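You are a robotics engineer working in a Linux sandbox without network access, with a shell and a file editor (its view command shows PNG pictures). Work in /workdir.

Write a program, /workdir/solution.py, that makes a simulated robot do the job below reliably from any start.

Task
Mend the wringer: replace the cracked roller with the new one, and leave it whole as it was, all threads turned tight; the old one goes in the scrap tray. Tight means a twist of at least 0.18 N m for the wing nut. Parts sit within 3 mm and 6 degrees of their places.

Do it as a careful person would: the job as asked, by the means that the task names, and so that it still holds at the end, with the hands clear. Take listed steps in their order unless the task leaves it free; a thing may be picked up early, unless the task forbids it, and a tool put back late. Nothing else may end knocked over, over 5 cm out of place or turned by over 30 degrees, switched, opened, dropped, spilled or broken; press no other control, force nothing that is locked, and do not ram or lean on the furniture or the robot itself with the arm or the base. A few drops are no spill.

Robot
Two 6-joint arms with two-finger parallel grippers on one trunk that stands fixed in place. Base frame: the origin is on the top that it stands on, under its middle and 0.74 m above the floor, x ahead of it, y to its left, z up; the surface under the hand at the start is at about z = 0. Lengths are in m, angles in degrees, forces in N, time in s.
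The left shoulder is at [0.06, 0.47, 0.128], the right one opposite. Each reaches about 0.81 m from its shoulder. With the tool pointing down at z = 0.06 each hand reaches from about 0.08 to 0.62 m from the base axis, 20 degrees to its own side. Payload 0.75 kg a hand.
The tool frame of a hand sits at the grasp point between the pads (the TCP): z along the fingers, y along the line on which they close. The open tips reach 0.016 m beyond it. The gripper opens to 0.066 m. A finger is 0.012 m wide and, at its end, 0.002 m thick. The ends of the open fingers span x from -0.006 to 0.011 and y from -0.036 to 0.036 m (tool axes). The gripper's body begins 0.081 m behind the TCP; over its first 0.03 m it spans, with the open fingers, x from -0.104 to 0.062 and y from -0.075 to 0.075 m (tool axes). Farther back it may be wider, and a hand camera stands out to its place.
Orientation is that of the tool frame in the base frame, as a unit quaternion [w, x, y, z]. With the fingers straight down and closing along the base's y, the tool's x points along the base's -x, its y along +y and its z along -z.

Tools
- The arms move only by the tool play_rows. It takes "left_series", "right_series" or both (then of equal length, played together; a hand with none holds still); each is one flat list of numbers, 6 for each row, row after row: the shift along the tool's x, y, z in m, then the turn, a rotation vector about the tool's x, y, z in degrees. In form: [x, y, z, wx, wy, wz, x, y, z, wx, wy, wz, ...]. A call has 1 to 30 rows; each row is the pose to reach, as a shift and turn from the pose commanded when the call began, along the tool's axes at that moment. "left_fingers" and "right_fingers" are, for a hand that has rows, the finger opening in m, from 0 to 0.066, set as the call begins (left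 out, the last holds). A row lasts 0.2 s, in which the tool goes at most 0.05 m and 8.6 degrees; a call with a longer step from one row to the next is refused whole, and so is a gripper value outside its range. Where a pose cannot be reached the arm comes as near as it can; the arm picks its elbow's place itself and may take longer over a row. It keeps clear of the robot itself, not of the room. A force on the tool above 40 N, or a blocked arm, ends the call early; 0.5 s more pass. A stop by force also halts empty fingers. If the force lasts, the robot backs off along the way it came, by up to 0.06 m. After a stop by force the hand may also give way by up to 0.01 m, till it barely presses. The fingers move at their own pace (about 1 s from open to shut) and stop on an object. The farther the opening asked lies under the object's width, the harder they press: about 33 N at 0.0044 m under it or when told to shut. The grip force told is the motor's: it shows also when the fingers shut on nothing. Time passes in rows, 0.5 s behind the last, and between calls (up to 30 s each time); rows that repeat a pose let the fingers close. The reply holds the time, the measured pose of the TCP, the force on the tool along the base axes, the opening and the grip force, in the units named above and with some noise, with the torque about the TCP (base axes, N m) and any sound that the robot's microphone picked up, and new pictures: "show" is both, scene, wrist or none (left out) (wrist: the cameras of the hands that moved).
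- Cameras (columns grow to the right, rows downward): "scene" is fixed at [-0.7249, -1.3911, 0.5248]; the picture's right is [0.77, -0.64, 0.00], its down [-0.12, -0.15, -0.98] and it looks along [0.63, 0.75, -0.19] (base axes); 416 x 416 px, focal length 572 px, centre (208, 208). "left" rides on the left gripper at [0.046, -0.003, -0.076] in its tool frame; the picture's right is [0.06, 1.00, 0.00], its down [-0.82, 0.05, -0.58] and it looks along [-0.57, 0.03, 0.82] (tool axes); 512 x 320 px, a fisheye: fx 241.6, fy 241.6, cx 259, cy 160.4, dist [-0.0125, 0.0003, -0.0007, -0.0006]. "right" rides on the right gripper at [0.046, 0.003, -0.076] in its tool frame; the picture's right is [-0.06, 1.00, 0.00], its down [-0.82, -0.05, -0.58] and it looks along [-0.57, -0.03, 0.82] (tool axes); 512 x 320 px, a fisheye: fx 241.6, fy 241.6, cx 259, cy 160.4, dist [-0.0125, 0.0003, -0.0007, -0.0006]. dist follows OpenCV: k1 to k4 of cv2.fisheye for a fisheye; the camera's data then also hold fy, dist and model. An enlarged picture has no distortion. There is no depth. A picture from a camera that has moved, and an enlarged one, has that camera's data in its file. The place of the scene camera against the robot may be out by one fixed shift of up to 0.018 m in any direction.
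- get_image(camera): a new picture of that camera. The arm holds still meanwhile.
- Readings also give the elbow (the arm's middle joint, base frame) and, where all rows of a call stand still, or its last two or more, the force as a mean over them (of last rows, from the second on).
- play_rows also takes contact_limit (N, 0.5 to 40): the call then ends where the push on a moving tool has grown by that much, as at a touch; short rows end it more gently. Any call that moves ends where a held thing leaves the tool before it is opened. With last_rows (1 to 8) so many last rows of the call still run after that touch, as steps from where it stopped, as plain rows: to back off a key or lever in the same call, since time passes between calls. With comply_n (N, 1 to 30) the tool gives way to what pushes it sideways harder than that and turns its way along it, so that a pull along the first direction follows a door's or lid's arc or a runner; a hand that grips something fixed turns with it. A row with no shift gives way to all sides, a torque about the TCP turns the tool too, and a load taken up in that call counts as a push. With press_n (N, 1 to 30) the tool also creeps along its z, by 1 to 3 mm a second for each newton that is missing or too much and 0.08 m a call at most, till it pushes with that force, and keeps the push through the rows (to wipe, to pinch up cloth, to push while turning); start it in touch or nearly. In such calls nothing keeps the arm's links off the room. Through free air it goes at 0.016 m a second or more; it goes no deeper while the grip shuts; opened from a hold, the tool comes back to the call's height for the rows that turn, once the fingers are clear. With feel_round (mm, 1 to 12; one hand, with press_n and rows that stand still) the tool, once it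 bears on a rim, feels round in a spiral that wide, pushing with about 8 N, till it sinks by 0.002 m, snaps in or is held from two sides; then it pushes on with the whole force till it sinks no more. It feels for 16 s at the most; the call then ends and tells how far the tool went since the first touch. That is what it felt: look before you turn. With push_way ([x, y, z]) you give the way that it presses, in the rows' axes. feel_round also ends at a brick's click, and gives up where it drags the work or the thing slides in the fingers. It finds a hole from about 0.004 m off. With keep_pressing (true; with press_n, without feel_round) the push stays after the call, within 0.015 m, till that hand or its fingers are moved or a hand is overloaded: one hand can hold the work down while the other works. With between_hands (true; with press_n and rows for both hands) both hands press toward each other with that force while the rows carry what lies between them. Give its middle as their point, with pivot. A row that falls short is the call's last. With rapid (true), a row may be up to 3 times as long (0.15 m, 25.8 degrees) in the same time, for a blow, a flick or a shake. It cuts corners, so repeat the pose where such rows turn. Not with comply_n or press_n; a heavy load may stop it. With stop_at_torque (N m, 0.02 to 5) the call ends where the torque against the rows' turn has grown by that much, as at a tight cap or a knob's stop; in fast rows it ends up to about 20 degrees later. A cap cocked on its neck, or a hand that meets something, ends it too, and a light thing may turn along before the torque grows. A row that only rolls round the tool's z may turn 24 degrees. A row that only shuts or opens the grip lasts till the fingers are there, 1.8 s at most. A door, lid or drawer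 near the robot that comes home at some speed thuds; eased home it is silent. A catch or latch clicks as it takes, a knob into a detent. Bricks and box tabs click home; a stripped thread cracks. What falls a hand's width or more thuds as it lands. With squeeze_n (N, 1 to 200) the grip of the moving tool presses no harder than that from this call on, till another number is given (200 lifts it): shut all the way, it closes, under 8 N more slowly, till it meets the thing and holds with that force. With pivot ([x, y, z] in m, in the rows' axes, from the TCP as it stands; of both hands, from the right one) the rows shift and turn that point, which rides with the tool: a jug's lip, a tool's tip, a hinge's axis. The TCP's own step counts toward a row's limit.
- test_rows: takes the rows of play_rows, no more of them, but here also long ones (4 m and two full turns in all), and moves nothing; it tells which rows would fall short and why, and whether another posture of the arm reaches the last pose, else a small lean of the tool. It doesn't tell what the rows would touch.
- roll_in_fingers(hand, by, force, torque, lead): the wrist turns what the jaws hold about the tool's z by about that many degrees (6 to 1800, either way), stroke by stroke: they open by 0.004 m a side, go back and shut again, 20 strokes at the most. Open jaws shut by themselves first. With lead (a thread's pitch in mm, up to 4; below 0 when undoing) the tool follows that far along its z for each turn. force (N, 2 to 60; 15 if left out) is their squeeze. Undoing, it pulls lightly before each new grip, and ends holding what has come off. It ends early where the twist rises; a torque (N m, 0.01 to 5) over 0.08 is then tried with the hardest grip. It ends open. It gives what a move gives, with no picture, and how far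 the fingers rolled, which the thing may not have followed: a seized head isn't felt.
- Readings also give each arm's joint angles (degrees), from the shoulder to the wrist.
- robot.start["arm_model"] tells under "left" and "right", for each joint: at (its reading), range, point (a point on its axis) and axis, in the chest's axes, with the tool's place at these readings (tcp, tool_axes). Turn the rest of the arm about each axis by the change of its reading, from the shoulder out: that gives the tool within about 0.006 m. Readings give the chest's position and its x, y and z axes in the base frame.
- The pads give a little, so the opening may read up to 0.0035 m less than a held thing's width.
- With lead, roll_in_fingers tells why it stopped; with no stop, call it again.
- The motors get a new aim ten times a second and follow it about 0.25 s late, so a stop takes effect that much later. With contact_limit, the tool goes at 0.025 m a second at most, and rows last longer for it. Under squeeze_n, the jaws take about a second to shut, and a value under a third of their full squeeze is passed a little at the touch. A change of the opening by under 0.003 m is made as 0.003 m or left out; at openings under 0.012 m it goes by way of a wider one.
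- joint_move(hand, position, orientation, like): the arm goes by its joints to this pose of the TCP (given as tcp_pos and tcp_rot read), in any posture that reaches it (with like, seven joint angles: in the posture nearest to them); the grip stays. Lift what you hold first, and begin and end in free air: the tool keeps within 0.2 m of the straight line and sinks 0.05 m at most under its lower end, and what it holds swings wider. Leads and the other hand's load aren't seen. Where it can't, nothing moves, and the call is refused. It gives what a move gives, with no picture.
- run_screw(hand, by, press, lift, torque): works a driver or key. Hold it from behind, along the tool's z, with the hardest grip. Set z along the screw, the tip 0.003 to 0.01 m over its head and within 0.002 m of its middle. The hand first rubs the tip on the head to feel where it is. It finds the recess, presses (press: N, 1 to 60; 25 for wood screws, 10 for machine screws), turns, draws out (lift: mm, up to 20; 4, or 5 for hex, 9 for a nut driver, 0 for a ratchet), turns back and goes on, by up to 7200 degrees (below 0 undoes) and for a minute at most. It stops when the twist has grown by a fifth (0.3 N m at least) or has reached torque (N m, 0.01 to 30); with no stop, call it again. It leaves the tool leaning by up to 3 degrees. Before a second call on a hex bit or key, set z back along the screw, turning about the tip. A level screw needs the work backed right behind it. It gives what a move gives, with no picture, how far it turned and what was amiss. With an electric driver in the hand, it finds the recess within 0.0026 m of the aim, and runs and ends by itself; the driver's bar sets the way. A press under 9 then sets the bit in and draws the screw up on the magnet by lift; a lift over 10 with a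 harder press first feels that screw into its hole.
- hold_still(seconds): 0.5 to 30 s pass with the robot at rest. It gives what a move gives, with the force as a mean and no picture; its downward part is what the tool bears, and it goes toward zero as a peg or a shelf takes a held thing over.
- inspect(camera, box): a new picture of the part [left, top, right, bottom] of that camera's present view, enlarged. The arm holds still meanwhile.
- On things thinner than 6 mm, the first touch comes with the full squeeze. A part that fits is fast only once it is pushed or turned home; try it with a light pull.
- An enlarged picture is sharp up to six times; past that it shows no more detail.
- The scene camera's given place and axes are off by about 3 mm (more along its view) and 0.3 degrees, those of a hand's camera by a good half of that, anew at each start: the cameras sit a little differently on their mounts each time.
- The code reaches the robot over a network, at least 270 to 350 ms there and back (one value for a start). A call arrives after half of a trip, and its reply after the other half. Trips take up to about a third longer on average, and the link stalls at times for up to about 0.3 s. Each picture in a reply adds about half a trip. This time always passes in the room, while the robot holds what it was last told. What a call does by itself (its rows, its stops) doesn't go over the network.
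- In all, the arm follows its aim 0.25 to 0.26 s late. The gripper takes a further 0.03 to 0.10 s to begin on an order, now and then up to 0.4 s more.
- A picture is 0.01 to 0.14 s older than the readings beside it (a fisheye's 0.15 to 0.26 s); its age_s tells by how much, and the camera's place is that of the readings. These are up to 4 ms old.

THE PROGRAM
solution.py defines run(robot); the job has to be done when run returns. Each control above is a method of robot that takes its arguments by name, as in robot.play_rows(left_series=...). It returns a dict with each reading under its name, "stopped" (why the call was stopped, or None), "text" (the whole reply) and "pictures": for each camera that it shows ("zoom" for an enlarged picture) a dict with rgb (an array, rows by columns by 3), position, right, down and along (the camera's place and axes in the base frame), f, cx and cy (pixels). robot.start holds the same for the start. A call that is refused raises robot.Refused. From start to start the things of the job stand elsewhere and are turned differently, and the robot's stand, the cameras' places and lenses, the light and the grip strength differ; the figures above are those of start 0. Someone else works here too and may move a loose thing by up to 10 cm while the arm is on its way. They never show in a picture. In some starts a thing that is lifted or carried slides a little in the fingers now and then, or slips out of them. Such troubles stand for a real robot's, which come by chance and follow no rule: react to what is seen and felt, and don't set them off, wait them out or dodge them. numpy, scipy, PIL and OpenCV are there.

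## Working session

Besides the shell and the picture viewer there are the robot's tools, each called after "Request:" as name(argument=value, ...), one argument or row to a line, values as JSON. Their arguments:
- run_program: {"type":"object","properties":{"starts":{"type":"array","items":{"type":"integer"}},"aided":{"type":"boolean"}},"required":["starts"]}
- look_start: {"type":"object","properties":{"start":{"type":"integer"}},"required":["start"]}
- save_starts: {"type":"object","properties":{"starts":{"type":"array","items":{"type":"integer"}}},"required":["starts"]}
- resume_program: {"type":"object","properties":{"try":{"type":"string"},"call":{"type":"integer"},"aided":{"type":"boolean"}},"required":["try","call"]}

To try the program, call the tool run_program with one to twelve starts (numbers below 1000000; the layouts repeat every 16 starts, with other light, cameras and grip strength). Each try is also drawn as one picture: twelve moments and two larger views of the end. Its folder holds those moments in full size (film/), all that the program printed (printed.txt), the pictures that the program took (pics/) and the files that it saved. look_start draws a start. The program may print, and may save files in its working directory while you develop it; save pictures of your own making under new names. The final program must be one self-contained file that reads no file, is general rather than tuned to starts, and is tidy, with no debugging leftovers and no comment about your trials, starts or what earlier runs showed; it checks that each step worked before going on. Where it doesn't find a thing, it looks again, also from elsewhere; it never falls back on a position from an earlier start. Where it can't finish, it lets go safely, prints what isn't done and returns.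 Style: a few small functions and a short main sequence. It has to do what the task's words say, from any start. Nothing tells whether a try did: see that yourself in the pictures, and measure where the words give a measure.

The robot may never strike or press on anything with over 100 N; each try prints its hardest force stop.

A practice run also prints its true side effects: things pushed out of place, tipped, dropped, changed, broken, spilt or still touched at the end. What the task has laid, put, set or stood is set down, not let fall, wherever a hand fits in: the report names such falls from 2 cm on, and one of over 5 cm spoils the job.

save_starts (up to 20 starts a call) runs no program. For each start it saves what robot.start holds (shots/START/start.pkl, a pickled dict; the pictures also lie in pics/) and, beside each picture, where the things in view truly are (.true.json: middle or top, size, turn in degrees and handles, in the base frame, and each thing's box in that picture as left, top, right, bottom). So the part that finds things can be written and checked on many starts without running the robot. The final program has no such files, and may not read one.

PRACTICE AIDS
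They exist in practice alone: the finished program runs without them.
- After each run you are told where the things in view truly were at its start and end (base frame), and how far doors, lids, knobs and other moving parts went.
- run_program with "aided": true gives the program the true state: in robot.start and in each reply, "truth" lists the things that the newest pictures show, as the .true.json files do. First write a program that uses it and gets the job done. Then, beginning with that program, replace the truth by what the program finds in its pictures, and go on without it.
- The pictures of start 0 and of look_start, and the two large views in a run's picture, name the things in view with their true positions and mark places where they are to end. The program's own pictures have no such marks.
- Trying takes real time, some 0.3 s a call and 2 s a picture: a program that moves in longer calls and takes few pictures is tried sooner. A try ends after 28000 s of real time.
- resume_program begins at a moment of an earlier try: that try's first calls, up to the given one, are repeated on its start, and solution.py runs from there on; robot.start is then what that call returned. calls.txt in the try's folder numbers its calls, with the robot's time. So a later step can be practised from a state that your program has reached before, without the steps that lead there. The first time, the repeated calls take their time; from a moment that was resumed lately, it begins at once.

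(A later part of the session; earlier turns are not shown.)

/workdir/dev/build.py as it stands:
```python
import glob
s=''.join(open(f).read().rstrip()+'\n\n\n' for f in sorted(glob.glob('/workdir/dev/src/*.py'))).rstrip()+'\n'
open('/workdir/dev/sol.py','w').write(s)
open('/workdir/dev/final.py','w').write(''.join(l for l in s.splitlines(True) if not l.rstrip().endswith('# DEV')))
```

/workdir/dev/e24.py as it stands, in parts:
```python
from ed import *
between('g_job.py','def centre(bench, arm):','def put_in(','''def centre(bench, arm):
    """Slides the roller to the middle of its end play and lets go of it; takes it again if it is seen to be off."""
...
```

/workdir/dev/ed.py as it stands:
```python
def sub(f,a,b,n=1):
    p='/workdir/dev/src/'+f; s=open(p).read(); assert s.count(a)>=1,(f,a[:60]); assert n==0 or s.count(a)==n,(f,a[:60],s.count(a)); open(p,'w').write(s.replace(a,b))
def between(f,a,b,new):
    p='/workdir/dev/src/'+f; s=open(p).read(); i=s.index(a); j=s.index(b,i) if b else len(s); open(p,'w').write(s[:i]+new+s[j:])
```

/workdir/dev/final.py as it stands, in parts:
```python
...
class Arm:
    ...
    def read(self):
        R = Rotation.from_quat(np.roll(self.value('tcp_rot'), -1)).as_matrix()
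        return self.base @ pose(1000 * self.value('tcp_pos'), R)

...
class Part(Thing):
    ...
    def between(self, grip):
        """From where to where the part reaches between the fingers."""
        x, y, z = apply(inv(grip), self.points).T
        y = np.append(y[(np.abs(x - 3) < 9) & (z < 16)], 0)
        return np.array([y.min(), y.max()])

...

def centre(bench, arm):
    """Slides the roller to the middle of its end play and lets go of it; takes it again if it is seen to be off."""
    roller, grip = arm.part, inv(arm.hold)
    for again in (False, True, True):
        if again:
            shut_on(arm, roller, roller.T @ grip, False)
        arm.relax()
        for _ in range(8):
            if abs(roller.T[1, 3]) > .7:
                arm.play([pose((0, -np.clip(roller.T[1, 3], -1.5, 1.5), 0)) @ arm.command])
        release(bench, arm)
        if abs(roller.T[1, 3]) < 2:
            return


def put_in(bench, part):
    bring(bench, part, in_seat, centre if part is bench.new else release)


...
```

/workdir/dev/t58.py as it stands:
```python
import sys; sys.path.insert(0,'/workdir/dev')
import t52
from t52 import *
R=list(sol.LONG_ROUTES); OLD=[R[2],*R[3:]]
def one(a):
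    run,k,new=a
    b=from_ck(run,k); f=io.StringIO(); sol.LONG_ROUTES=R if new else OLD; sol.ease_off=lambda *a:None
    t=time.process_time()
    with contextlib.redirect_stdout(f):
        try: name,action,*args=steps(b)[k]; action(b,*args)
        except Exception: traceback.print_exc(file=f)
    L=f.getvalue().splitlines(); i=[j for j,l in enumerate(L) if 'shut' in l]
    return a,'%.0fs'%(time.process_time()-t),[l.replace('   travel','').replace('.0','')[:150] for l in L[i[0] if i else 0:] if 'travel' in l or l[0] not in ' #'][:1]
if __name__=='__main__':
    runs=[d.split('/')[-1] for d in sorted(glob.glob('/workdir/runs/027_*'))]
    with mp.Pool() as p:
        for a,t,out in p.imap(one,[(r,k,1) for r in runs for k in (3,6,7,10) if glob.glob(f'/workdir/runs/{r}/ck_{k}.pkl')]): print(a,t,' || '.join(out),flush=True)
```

Request:
run_program(
  starts=[3018,351,342,348,353,357],
  aided=true,
)

```text
start 3018: the program ran to its end; ended at 1151 s after 578 calls; force stops 0; side effects: none; picture: runs/044_start3018/film.png
truly, at the start (base frame, m): new roller middle [0.289, 0.228, 0.029], turned 122.0 degrees; pressure bar middle [0.31, -0.06, 0.165], turned -90.0 degrees; sprung bearing middle [0.31, 0.071, 0.13], turned -90.0 degrees; sprung bearing middle [0.31, -0.192, 0.13], turned -90.0 degrees; wing nut middle [0.31, 0.1, 0.184], turned -90.0 degrees; wing nut middle [0.31, -0.22, 0.184], turned -90.0 degrees; cracked roller middle [0.31, -0.06, 0.102], turned -90.0 degrees; scrap top [0.36, -0.39, 0.004], turned -90.0 degrees; wringer handwheel middle [0.31, -0.09, 0.057], turned to 0.0 degrees (shut 0.0, open 360.0); roller cradle middle [0.321, 0.277, 0.021], turned -2.0 degrees; wringer leaflet middle [0.565, -0.039, 0.133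], turned -98.0 degrees; scrap tray middle [0.36, -0.39, 0.015], turned -90.0 degrees
truly, at the end (base frame, m): new roller middle [0.309, -0.059, 0.102], turned 90.0 degrees; pressure bar middle [0.193, -0.057, 0.008], turned -90.0 degrees; sprung bearing middle [0.191, 0.179, 0.026], turned -90.0 degrees; sprung bearing middle [0.11, -0.159, 0.026], turned -90.0 degrees; wing nut middle [0.131, 0.201, 0.011], turned -90.0 degrees; wing nut middle [0.111, -0.239, 0.011], turned 91.0 degrees; cracked roller middle [0.362, -0.388, 0.027], turned -180.0 degrees; scrap top [0.361, -0.389, 0.004], turned -90.0 degrees; scrap tray middle [0.361, -0.389, 0.015], turned -90.0 degrees; roller cradle middle [0.321, 0.277, 0.021], turned -2.0 degrees; wringer handwheel middle [0.31, -0.09, 0.057], turned to 0.0 degrees (shut 0.0, open 360.0)
truly, parts that move: wringer handwheel turns from 0 (shut) to 360 (open) degrees: 0 at the start, 0 to 0 on the way, 0 at the end
reached step 8 calls 578 real 905 s cpu 71
ends left [ 0.3 -0.2] rel 0.7 true -60.0 | ends left [2.9 1.9] rel 4.1 true -58.0 | ends left [0.6 1.1] rel 1.2 true -60.0 | ends left [-1.7 -2.3] rel -3.4 true -63.0 | ends left [1.2 0.5] rel 0.7 true -59.0

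start 351: the program ran to its end; ended at 1137 s after 558 calls; force stops 0; side effects: none; picture: runs/044_start351/film.png
truly, at the start (base frame, m): new roller middle [0.137, 0.283, 0.031], turned 33.0 degrees; pressure bar middle [0.26, 0.09, 0.165], turned -90.0 degrees; sprung bearing middle [0.26, -0.042, 0.13], turned -90.0 degrees; wing nut middle [0.26, 0.25, 0.184], turned -90.0 degrees; wing nut middle [0.26, -0.07, 0.184], turned -90.0 degrees; cracked roller middle [0.26, 0.09, 0.102], turned -90.0 degrees; scrap top [0.31, -0.24, 0.004], turned -90.0 degrees; roller cradle middle [0.199, 0.312, 0.021], turned 2.0 degrees; scrap tray middle [0.31, -0.24, 0.015], turned -90.0 degrees; wringer handwheel middle [0.26, 0.06, 0.057], turned to 0.0 degrees (shut 0.0, open 360.0); wringer leaflet middle [0.482, 0.083, 0.133], turned -91.0 degrees
truly, at the end (base frame, m): new roller middle [0.26, 0.09, 0.102], turned -90.0 degrees; pressure bar middle [0.419, 0.447, 0.008], turned 0.0 degrees; sprung bearing middle [0.4, 0.349, 0.026], turned -90.0 degrees; sprung bearing middle [0.142, -0.129, 0.026], turned -90.0 degrees; wing nut middle [0.141, 0.169, 0.011], turned -90.0 degrees; wing nut middle [0.08, -0.188, 0.011], turned 89.0 degrees; cracked roller middle [0.311, -0.238, 0.027], turned -180.0 degrees; scrap top [0.31, -0.24, 0.004], turned -90.0 degrees; roller cradle middle [0.198, 0.312, 0.021], turned 2.0 degrees; scrap tray middle [0.31, -0.24, 0.015], turned -90.0 degrees; wringer handwheel middle [0.26, 0.06, 0.057], turned to 0.0 degrees (shut 0.0, open 360.0); wringer leaflet middle [0.482, 0.083, 0.133], turned -91.0 degrees
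truly, parts that move: wringer handwheel turns from 0 (shut) to 360 (open) degrees: 0 at the start, 0 to 0 on the way, 0 at the end
reached step 8 calls 558 real 900 s cpu 72
ends left [ 0.9 -0.2] rel 0.1 true 90.0 | ends left [3.1 1.8] rel 3.9 true 92.0 | ends left [0.9 0.1] rel 0.8 true 90.0 | ends left [-1.7 -2.7] rel -3.4 true 88.0 | ends left [ 0.5 -0.2] rel -0.4 true 90.0

start 342: the program ran to its end; ended at 1084 s after 566 calls; force stops 0; side effects: none; picture: runs/044_start342/film.png
truly, at the start (base frame, m): new roller middle [0.228, 0.06, 0.023], turned 83.0 degrees; pressure bar middle [0.31, -0.06, 0.165], turned -90.0 degrees; sprung bearing middle [0.31, 0.071, 0.13], turned -90.0 degrees; sprung bearing middle [0.31, -0.192, 0.13], turned -90.0 degrees; wing nut middle [0.31, 0.1, 0.184], turned -90.0 degrees; wing nut middle [0.31, -0.22, 0.184], turned -90.0 degrees; cracked roller middle [0.31, -0.06, 0.102], turned -90.0 degrees; scrap top [0.36, -0.39, 0.004], turned -90.0 degrees; wringer handwheel middle [0.31, -0.09, 0.057], turned to 0.0 degrees (shut 0.0, open 360.0); roller cradle middle [0.35, 0.24, 0.021], turned 0.0 degrees; wringer leaflet middle [0.586, -0.103, 0.133], turned -95.0 degrees; scrap tray middle [0.36, -0.39, 0.015], turned -90.0 degrees
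truly, at the end (base frame, m): new roller middle [0.311, -0.059, 0.102], turned 90.0 degrees; pressure bar middle [0.372, -0.517, 0.008], turned -1.0 degrees; sprung bearing middle [0.151, 0.14, 0.026], turned -90.0 degrees; sprung bearing middle [0.194, -0.178, 0.026], turned -90.0 degrees; wing nut middle [0.152, 0.219, 0.011], turned -89.0 degrees; wing nut middle [0.192, -0.258, 0.011], turned -90.0 degrees; cracked roller middle [0.363, -0.388, 0.027], turned 180.0 degrees; scrap top [0.361, -0.389, 0.004], turned -90.0 degrees; scrap tray middle [0.361, -0.389, 0.015], turned -90.0 degrees; roller cradle middle [0.35, 0.24, 0.021], turned 0.0 degrees; wringer handwheel middle [0.31, -0.09, 0.057], turned to 0.0 degrees (shut 0.0, open 360.0)
truly, parts that move: wringer handwheel turns from 0 (shut) to 360 (open) degrees: 0 at the start, 0 to 0 on the way, 0 at the end
reached step 8 calls 566 real 855 s cpu 67
ends right [-1.8 -0.6] rel -0.7 true -61.0 | ends right [1.8 2.5] rel 3.2 true -58.0 | ends right [ 0.2 -0.2] rel -0.4 true -60.0 | ends right [-2.8 -2. ] rel -4.1 true -63.0 | ends right [ 0.2 -0.6] rel 0.2 true -59.0

start 348: the program ran to its end; ended at 1115 s after 552 calls; force stops 0; side effects: none; picture: runs/044_start348/film.png
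truly, at the start (base frame, m): new roller middle [0.204, 0.224, 0.031], turned -15.0 degrees; pressure bar middle [0.31, -0.06, 0.165], turned -90.0 degrees; sprung bearing middle [0.31, 0.071, 0.13], turned -90.0 degrees; sprung bearing middle [0.31, -0.192, 0.13], turned -90.0 degrees; wing nut middle [0.31, 0.1, 0.184], turned -90.0 degrees; wing nut middle [0.31, -0.22, 0.184], turned -90.0 degrees; cracked roller middle [0.31, -0.06, 0.102], turned -90.0 degrees; scrap top [0.36, -0.39, 0.004], turned -90.0 degrees; wringer handwheel middle [0.31, -0.09, 0.057], turned to 0.0 degrees (shut 0.0, open 360.0); wringer leaflet middle [0.512, -0.072, 0.133], turned -83.0 degrees; roller cradle middle [0.259, 0.221, 0.021], turned 10.0 degrees; scrap tray middle [0.36, -0.39, 0.015], turned -90.0 degrees
truly, at the end (base frame, m): new roller middle [0.309, -0.06, 0.102], turned -90.0 degrees; pressure bar middle [0.192, -0.06, 0.008], turned -90.0 degrees; sprung bearing middle [0.311, 0.319, 0.026], turned -90.0 degrees; sprung bearing middle [0.112, -0.158, 0.026], turned -90.0 degrees; wing nut middle [0.231, 0.319, 0.011], turned 90.0 degrees; wing nut middle [0.112, -0.241, 0.011], turned 90.0 degrees; cracked roller middle [0.364, -0.389, 0.027], turned 180.0 degrees; scrap top [0.361, -0.39, 0.004], turned -90.0 degrees; scrap tray middle [0.361, -0.39, 0.015], turned -90.0 degrees; roller cradle middle [0.258, 0.221, 0.021], turned 11.0 degrees; wringer handwheel middle [0.31, -0.09, 0.057], turned to 0.0 degrees (shut 0.0, open 360.0); wringer leaflet middle [0.512, -0.072, 0.133], turned -83.0 degrees
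truly, parts that move: wringer handwheel turns from 0 (shut) to 360 (open) degrees: 0 at the start, 0 to 0 on the way, 0 at the end
reached step 8 calls 552 real 898 s cpu 75
ends left [-0.3 -1.5] rel 0.1 true -61.0 | ends left [2.6 1.8] rel 3.1 true -58.0 | ends left [ 0.8 -0. ] rel -0.2 true -60.0 | ends left [-1.5 -2.6] rel -4.6 true -63.0 | ends left [-0.  -0.4] rel -0.3 true -60.0

start 353: the program ran to its end; ended at 1127 s after 560 calls; force stops 0; side effects: none; picture: runs/044_start353/film.png
truly, at the start (base frame, m): new roller middle [0.244, 0.158, 0.023], turned -180.0 degrees; pressure bar middle [0.31, -0.06, 0.165], turned -90.0 degrees; sprung bearing middle [0.31, 0.071, 0.13], turned -90.0 degrees; sprung bearing middle [0.31, -0.192, 0.13], turned -90.0 degrees; wing nut middle [0.31, 0.1, 0.184], turned -90.0 degrees; wing nut middle [0.31, -0.22, 0.184], turned -90.0 degrees; cracked roller middle [0.31, -0.06, 0.102], turned -90.0 degrees; scrap top [0.36, -0.39, 0.004], turned -90.0 degrees; wringer handwheel middle [0.31, -0.09, 0.057], turned to 0.0 degrees (shut 0.0, open 360.0); roller cradle middle [0.35, 0.24, 0.021], turned 0.0 degrees; wringer leaflet middle [0.573, -0.055, 0.133], turned -93.0 degrees; scrap tray middle [0.36, -0.39, 0.015], turned -90.0 degrees
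truly, at the end (base frame, m): new roller middle [0.31, -0.061, 0.102], turned 90.0 degrees; pressure bar middle [0.193, -0.099, 0.008], turned -90.0 degrees; sprung bearing middle [0.091, 0.24, 0.026], turned -91.0 degrees; sprung bearing middle [0.113, -0.159, 0.026], turned -90.0 degrees; wing nut middle [0.152, 0.261, 0.011], turned -89.0 degrees; wing nut middle [0.111, -0.239, 0.011], turned 90.0 degrees; cracked roller middle [0.362, -0.388, 0.027], turned -180.0 degrees; scrap top [0.361, -0.39, 0.004], turned -90.0 degrees; scrap tray middle [0.361, -0.39, 0.015], turned -90.0 degrees; roller cradle middle [0.35, 0.24, 0.021], turned 0.0 degrees; wringer handwheel middle [0.31, -0.09, 0.057], turned to 0.0 degrees (shut 0.0, open 360.0)
truly, parts that move: wringer handwheel turns from 0 (shut) to 360 (open) degrees: 0 at the start, 0 to 0 on the way, 0 at the end
reached step 8 calls 560 real 877 s cpu 70
ends left [-0.7 -0.2] rel 0.1 true -60.0 | ends left [2.7 1.9] rel 3.7 true -58.0 | ends left [ 0.1 -0.8] rel 0.3 true -60.0 | ends left [-1.9 -2.7] rel -3.2 true -63.0 | ends left [-1.3 -0.5] rel -0.8 true -61.0

start 357: the program ran to its end; ended at 1125 s after 574 calls; force stops 0; side effects: none; picture: runs/044_start357/film.png
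truly, at the start (base frame, m): new roller middle [0.396, 0.15, 0.028], turned -86.0 degrees; pressure bar middle [0.31, -0.06, 0.165], turned -90.0 degrees; sprung bearing middle [0.31, 0.072, 0.13], turned -90.0 degrees; sprung bearing middle [0.31, -0.192, 0.13], turned -90.0 degrees; wing nut middle [0.31, 0.1, 0.184], turned -90.0 degrees; wing nut middle [0.31, -0.22, 0.184], turned -90.0 degrees; cracked roller middle [0.31, -0.06, 0.102], turned -90.0 degrees; scrap top [0.36, -0.39, 0.004], turned -90.0 degrees; wringer handwheel middle [0.31, -0.09, 0.057], turned to 0.0 degrees (shut 0.0, open 360.0); wringer leaflet middle [0.531, -0.087, 0.133], turned -84.0 degrees; roller cradle middle [0.35, 0.24, 0.021], turned 0.0 degrees; scrap tray middle [0.36, -0.39, 0.015], turned -90.0 degrees
truly, at the end (base frame, m): new roller middle [0.309, -0.06, 0.102], turned -90.0 degrees; pressure bar middle [0.194, -0.06, 0.008], turned -90.0 degrees; sprung bearing middle [0.111, 0.138, 0.026], turned -92.0 degrees; sprung bearing middle [0.112, -0.157, 0.026], turned -89.0 degrees; wing nut middle [0.151, 0.218, 0.011], turned -89.0 degrees; wing nut middle [0.112, -0.241, 0.011], turned -90.0 degrees; cracked roller middle [0.362, -0.389, 0.027], turned -180.0 degrees; scrap top [0.362, -0.389, 0.004], turned -90.0 degrees; scrap tray middle [0.362, -0.389, 0.015], turned -90.0 degrees; roller cradle middle [0.35, 0.24, 0.021], turned 0.0 degrees; wringer handwheel middle [0.31, -0.09, 0.057], turned to 0.0 degrees (shut 0.0, open 360.0); wringer leaflet middle [0.531, -0.087, 0.133], turned -84.0 degrees
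truly, parts that move: wringer handwheel turns from 0 (shut) to 360 (open) degrees: 0 at the start, 0 to 0 on the way, 0 at the end
reached step 8 calls 574 real 895 s cpu 70
ends left [ 0.2 -0.6] rel 0.5 true -60.0 | ends left [2.8 1.3] rel 2.1 true -58.0 | ends left [ 0.8 -0.5] rel 2.2 true -60.0 | ends left [-1.9 -3. ] rel -2.5 true -62.0 | ends left [ 0.3 -0.3] rel 0.9 true -60.0
```

```bash
cd /workdir; cp dev/old/final37.py solution.py; for d in runs/044_*; do echo == $d; grep -h "^ends\|STOP" $d/detail.txt | cut -c1-110; done
```

```text
== runs/044_start3018
ends left [ 0.3 -0.2] rel 0.7 true -60.0
ends left [2.9 1.9] rel 4.1 true -58.0
ends left [0.6 1.1] rel 1.2 true -60.0
ends left [-1.7 -2.3] rel -3.4 true -63.0
ends left [1.2 0.5] rel 0.7 true -59.0
== runs/044_start342
ends right [-1.8 -0.6] rel -0.7 true -61.0
ends right [1.8 2.5] rel 3.2 true -58.0
ends right [ 0.2 -0.2] rel -0.4 true -60.0
ends right [-2.8 -2. ] rel -4.1 true -63.0
ends right [ 0.2 -0.6] rel 0.2 true -59.0
== runs/044_start348
ends left [-0.3 -1.5] rel 0.1 true -61.0
ends left [2.6 1.8] rel 3.1 true -58.0
ends left [ 0.8 -0. ] rel -0.2 true -60.0
ends left [-1.5 -2.6] rel -4.6 true -63.0
ends left [-0.  -0.4] rel -0.3 true -60.0
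== runs/044_start351
ends left [ 0.9 -0.2] rel 0.1 true 90.0
ends left [3.1 1.8] rel 3.9 true 92.0
ends left [0.9 0.1] rel 0.8 true 90.0
ends left [-1.7 -2.7] rel -3.4 true 88.0
ends left [ 0.5 -0.2] rel -0.4 true 90.0
== runs/044_start353
ends left [-0.7 -0.2] rel 0.1 true -60.0
ends left [2.7 1.9] rel 3.7 true -58.0
ends left [ 0.1 -0.8] rel 0.3 true -60.0
ends left [-1.9 -2.7] rel -3.2 true -63.0
ends left [-1.3 -0.5] rel -0.8 true -61.0
== runs/044_start357
ends left [ 0.2 -0.6] rel 0.5 true -60.0
ends left [2.8 1.3] rel 2.1 true -58.0
ends left [ 0.8 -0.5] rel 2.2 true -60.0
ends left [-1.9 -3. ] rel -2.5 true -62.0
ends left [ 0.3 -0.3] rel 0.9 true -60.0
```

```bash
cd /workdir/dev; cat > e26.py <<'EOF'
from ed import *
s=open('/workdir/dev/old/src37/g_job.py').read(); i=s.index('def centre(bench, arm):'); j=s.index('def put_in(')
between('g_job.py','def centre(bench, arm):','def put_in(',s[i:j])
EOF
python3 e26.py; python3 build.py; awk 'length>120' final.py; grep -n "DEV" final.py; python3 -m pyflakes final.py 2>&1 | head; diff old/final37.py final.py; cp final.py ../solution.py; cp final.py old/final45.py; rm -rf old/src45; cp -r src old/src45; ls ../runs | sed 's/.*start//' | sort -n | uniq | awk '$1>=4000' | head
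```

```text
python3.13: No module named pyflakes
731,732c731
<                 if part.small:
<                     part.T = upright((*part.T[:2, 3], 0), heading(part.T))
---
>                 part.fall()
738a738
>             part.dropped = False
851c851
<     chamfer, mass, tilts = 0, .05, (0, 8, -8, 16, -16)
---
>     chamfer, mass, tilts, dropped = 0, .05, (0, 8, -8, 16, -16), False
873a874,881
>     def fall(self):
>         """Guesses where it has fallen: a small part to the table, a long one at least down to the studs."""
>         height = 0 if self.small else min(self.T[2, 3], STUD_TOP + 10)
>         self.T, self.dropped = upright((*self.T[:2, 3], height), heading(self.T)), True
> 
>     def lies_at(self, places):
>         return any(norm(gap(self.T, T)[:2]) < 38 and abs(gap(self.T, T)[2]) < 10 for T in places)
> 
1002c1010,1011
<         others, count, best, found = self.others(thing), 2 if thing.small else 8, 2, False
---
>         others, found = self.others(thing), False
>         count, best = (2, 2) if thing.small else (8, 5)
1032,1033c1041,1042
< # A long part rather leaves or enters the wringer by the front than swings close by a stud.
< LONG_ROUTES = [ROUTES[0], ((FRONT, UP), 14), ((UP, FRONT), 14), *ROUTES[1:]]
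---
> # The ends of a long part may dip, so it keeps farther off, and rather goes by the front than close by a stud.
> LONG_ROUTES = [*product([(UP, UP)], (35, 24, 14)), ((FRONT, UP), 14), ((UP, FRONT), 14), *ROUTES[1:]]
1247a1257,1268
> def level_bar(bench, arm):
>     """A hole that clings to its stud tips the bar in the fingers, and would wedge: eases the bar that way and level."""
>     bar = bench.bar
>     for _ in range(2):
>         tip = gap(bar.T, bar.seat)[3]
>         if abs(tip) > 3:
>             level = pose((0, -2 * np.sign(tip), bar.lift(bar.seat))) @ bar.seat
>             step = gap(level @ inv(arm.hold), arm.tool)
>             arm.move(*(nudge(arm.tool, step * k / 4) for k in range(1, 5)), free=False)
>             measure(bench, arm)
> 
> 
1249a1271
>     on_studs = arm.part is bench.bar and arm.part.fitted
1252c1274
<     arm.move(end, step=5)
---
>     arm.move(end, step=5, free=not on_studs)
1253a1276,1277
>     if on_studs:
>         level_bar(bench, arm)
1346c1370
<     """Takes the part to one of the poses that the function `goals` gives."""
---
>     """Takes the part to one of the poses that the function `goals` gives; one that fell there is set down anew."""
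1352c1376,1377
<             if not (stops or part.fitted or bench.holder(part)) and any(norm(gap(part.T, T)[:3]) < 30 for T in places):
---
>             anew = stops or part.fitted or bench.holder(part) or part.dropped and failures < 7
>             if part.lies_at(places) and not anew:
1403c1428,1429
<     rows = [start @ twist([0, 0, 0, 0, 0, -way * a]) for a in np.linspace(0, angle, 9 if way == UNDO else 13)[1:]]
---
>     count = 12 if way == DO_UP else 8 if T[2, 3] > BAR_TOP + .2 else 30  # a tight nut is broken loose slowly
>     rows = [start @ twist([0, 0, 0, 0, 0, -way * a]) for a in np.linspace(0, angle, count + 1)[1:]]
1581c1607
<         if norm(gap(roller.T, in_tray(bench, roller)[0])[:3]) < 30:
---
>         if roller.lies_at(in_tray(bench, roller)):
```

```bash
cd /workdir/dev; timeout 500 python3 t58.py 2>&1 | grep -c "left\|right"; timeout 60 python3 -c "
import importlib.util as u
s=u.spec_from_file_location('s','/workdir/solution.py'); m=u.module_from_spec(s); s.loader.exec_module(m); print('imports', m.run)"
```

```text
47
imports <function run at 0x7f63801c2840>
```

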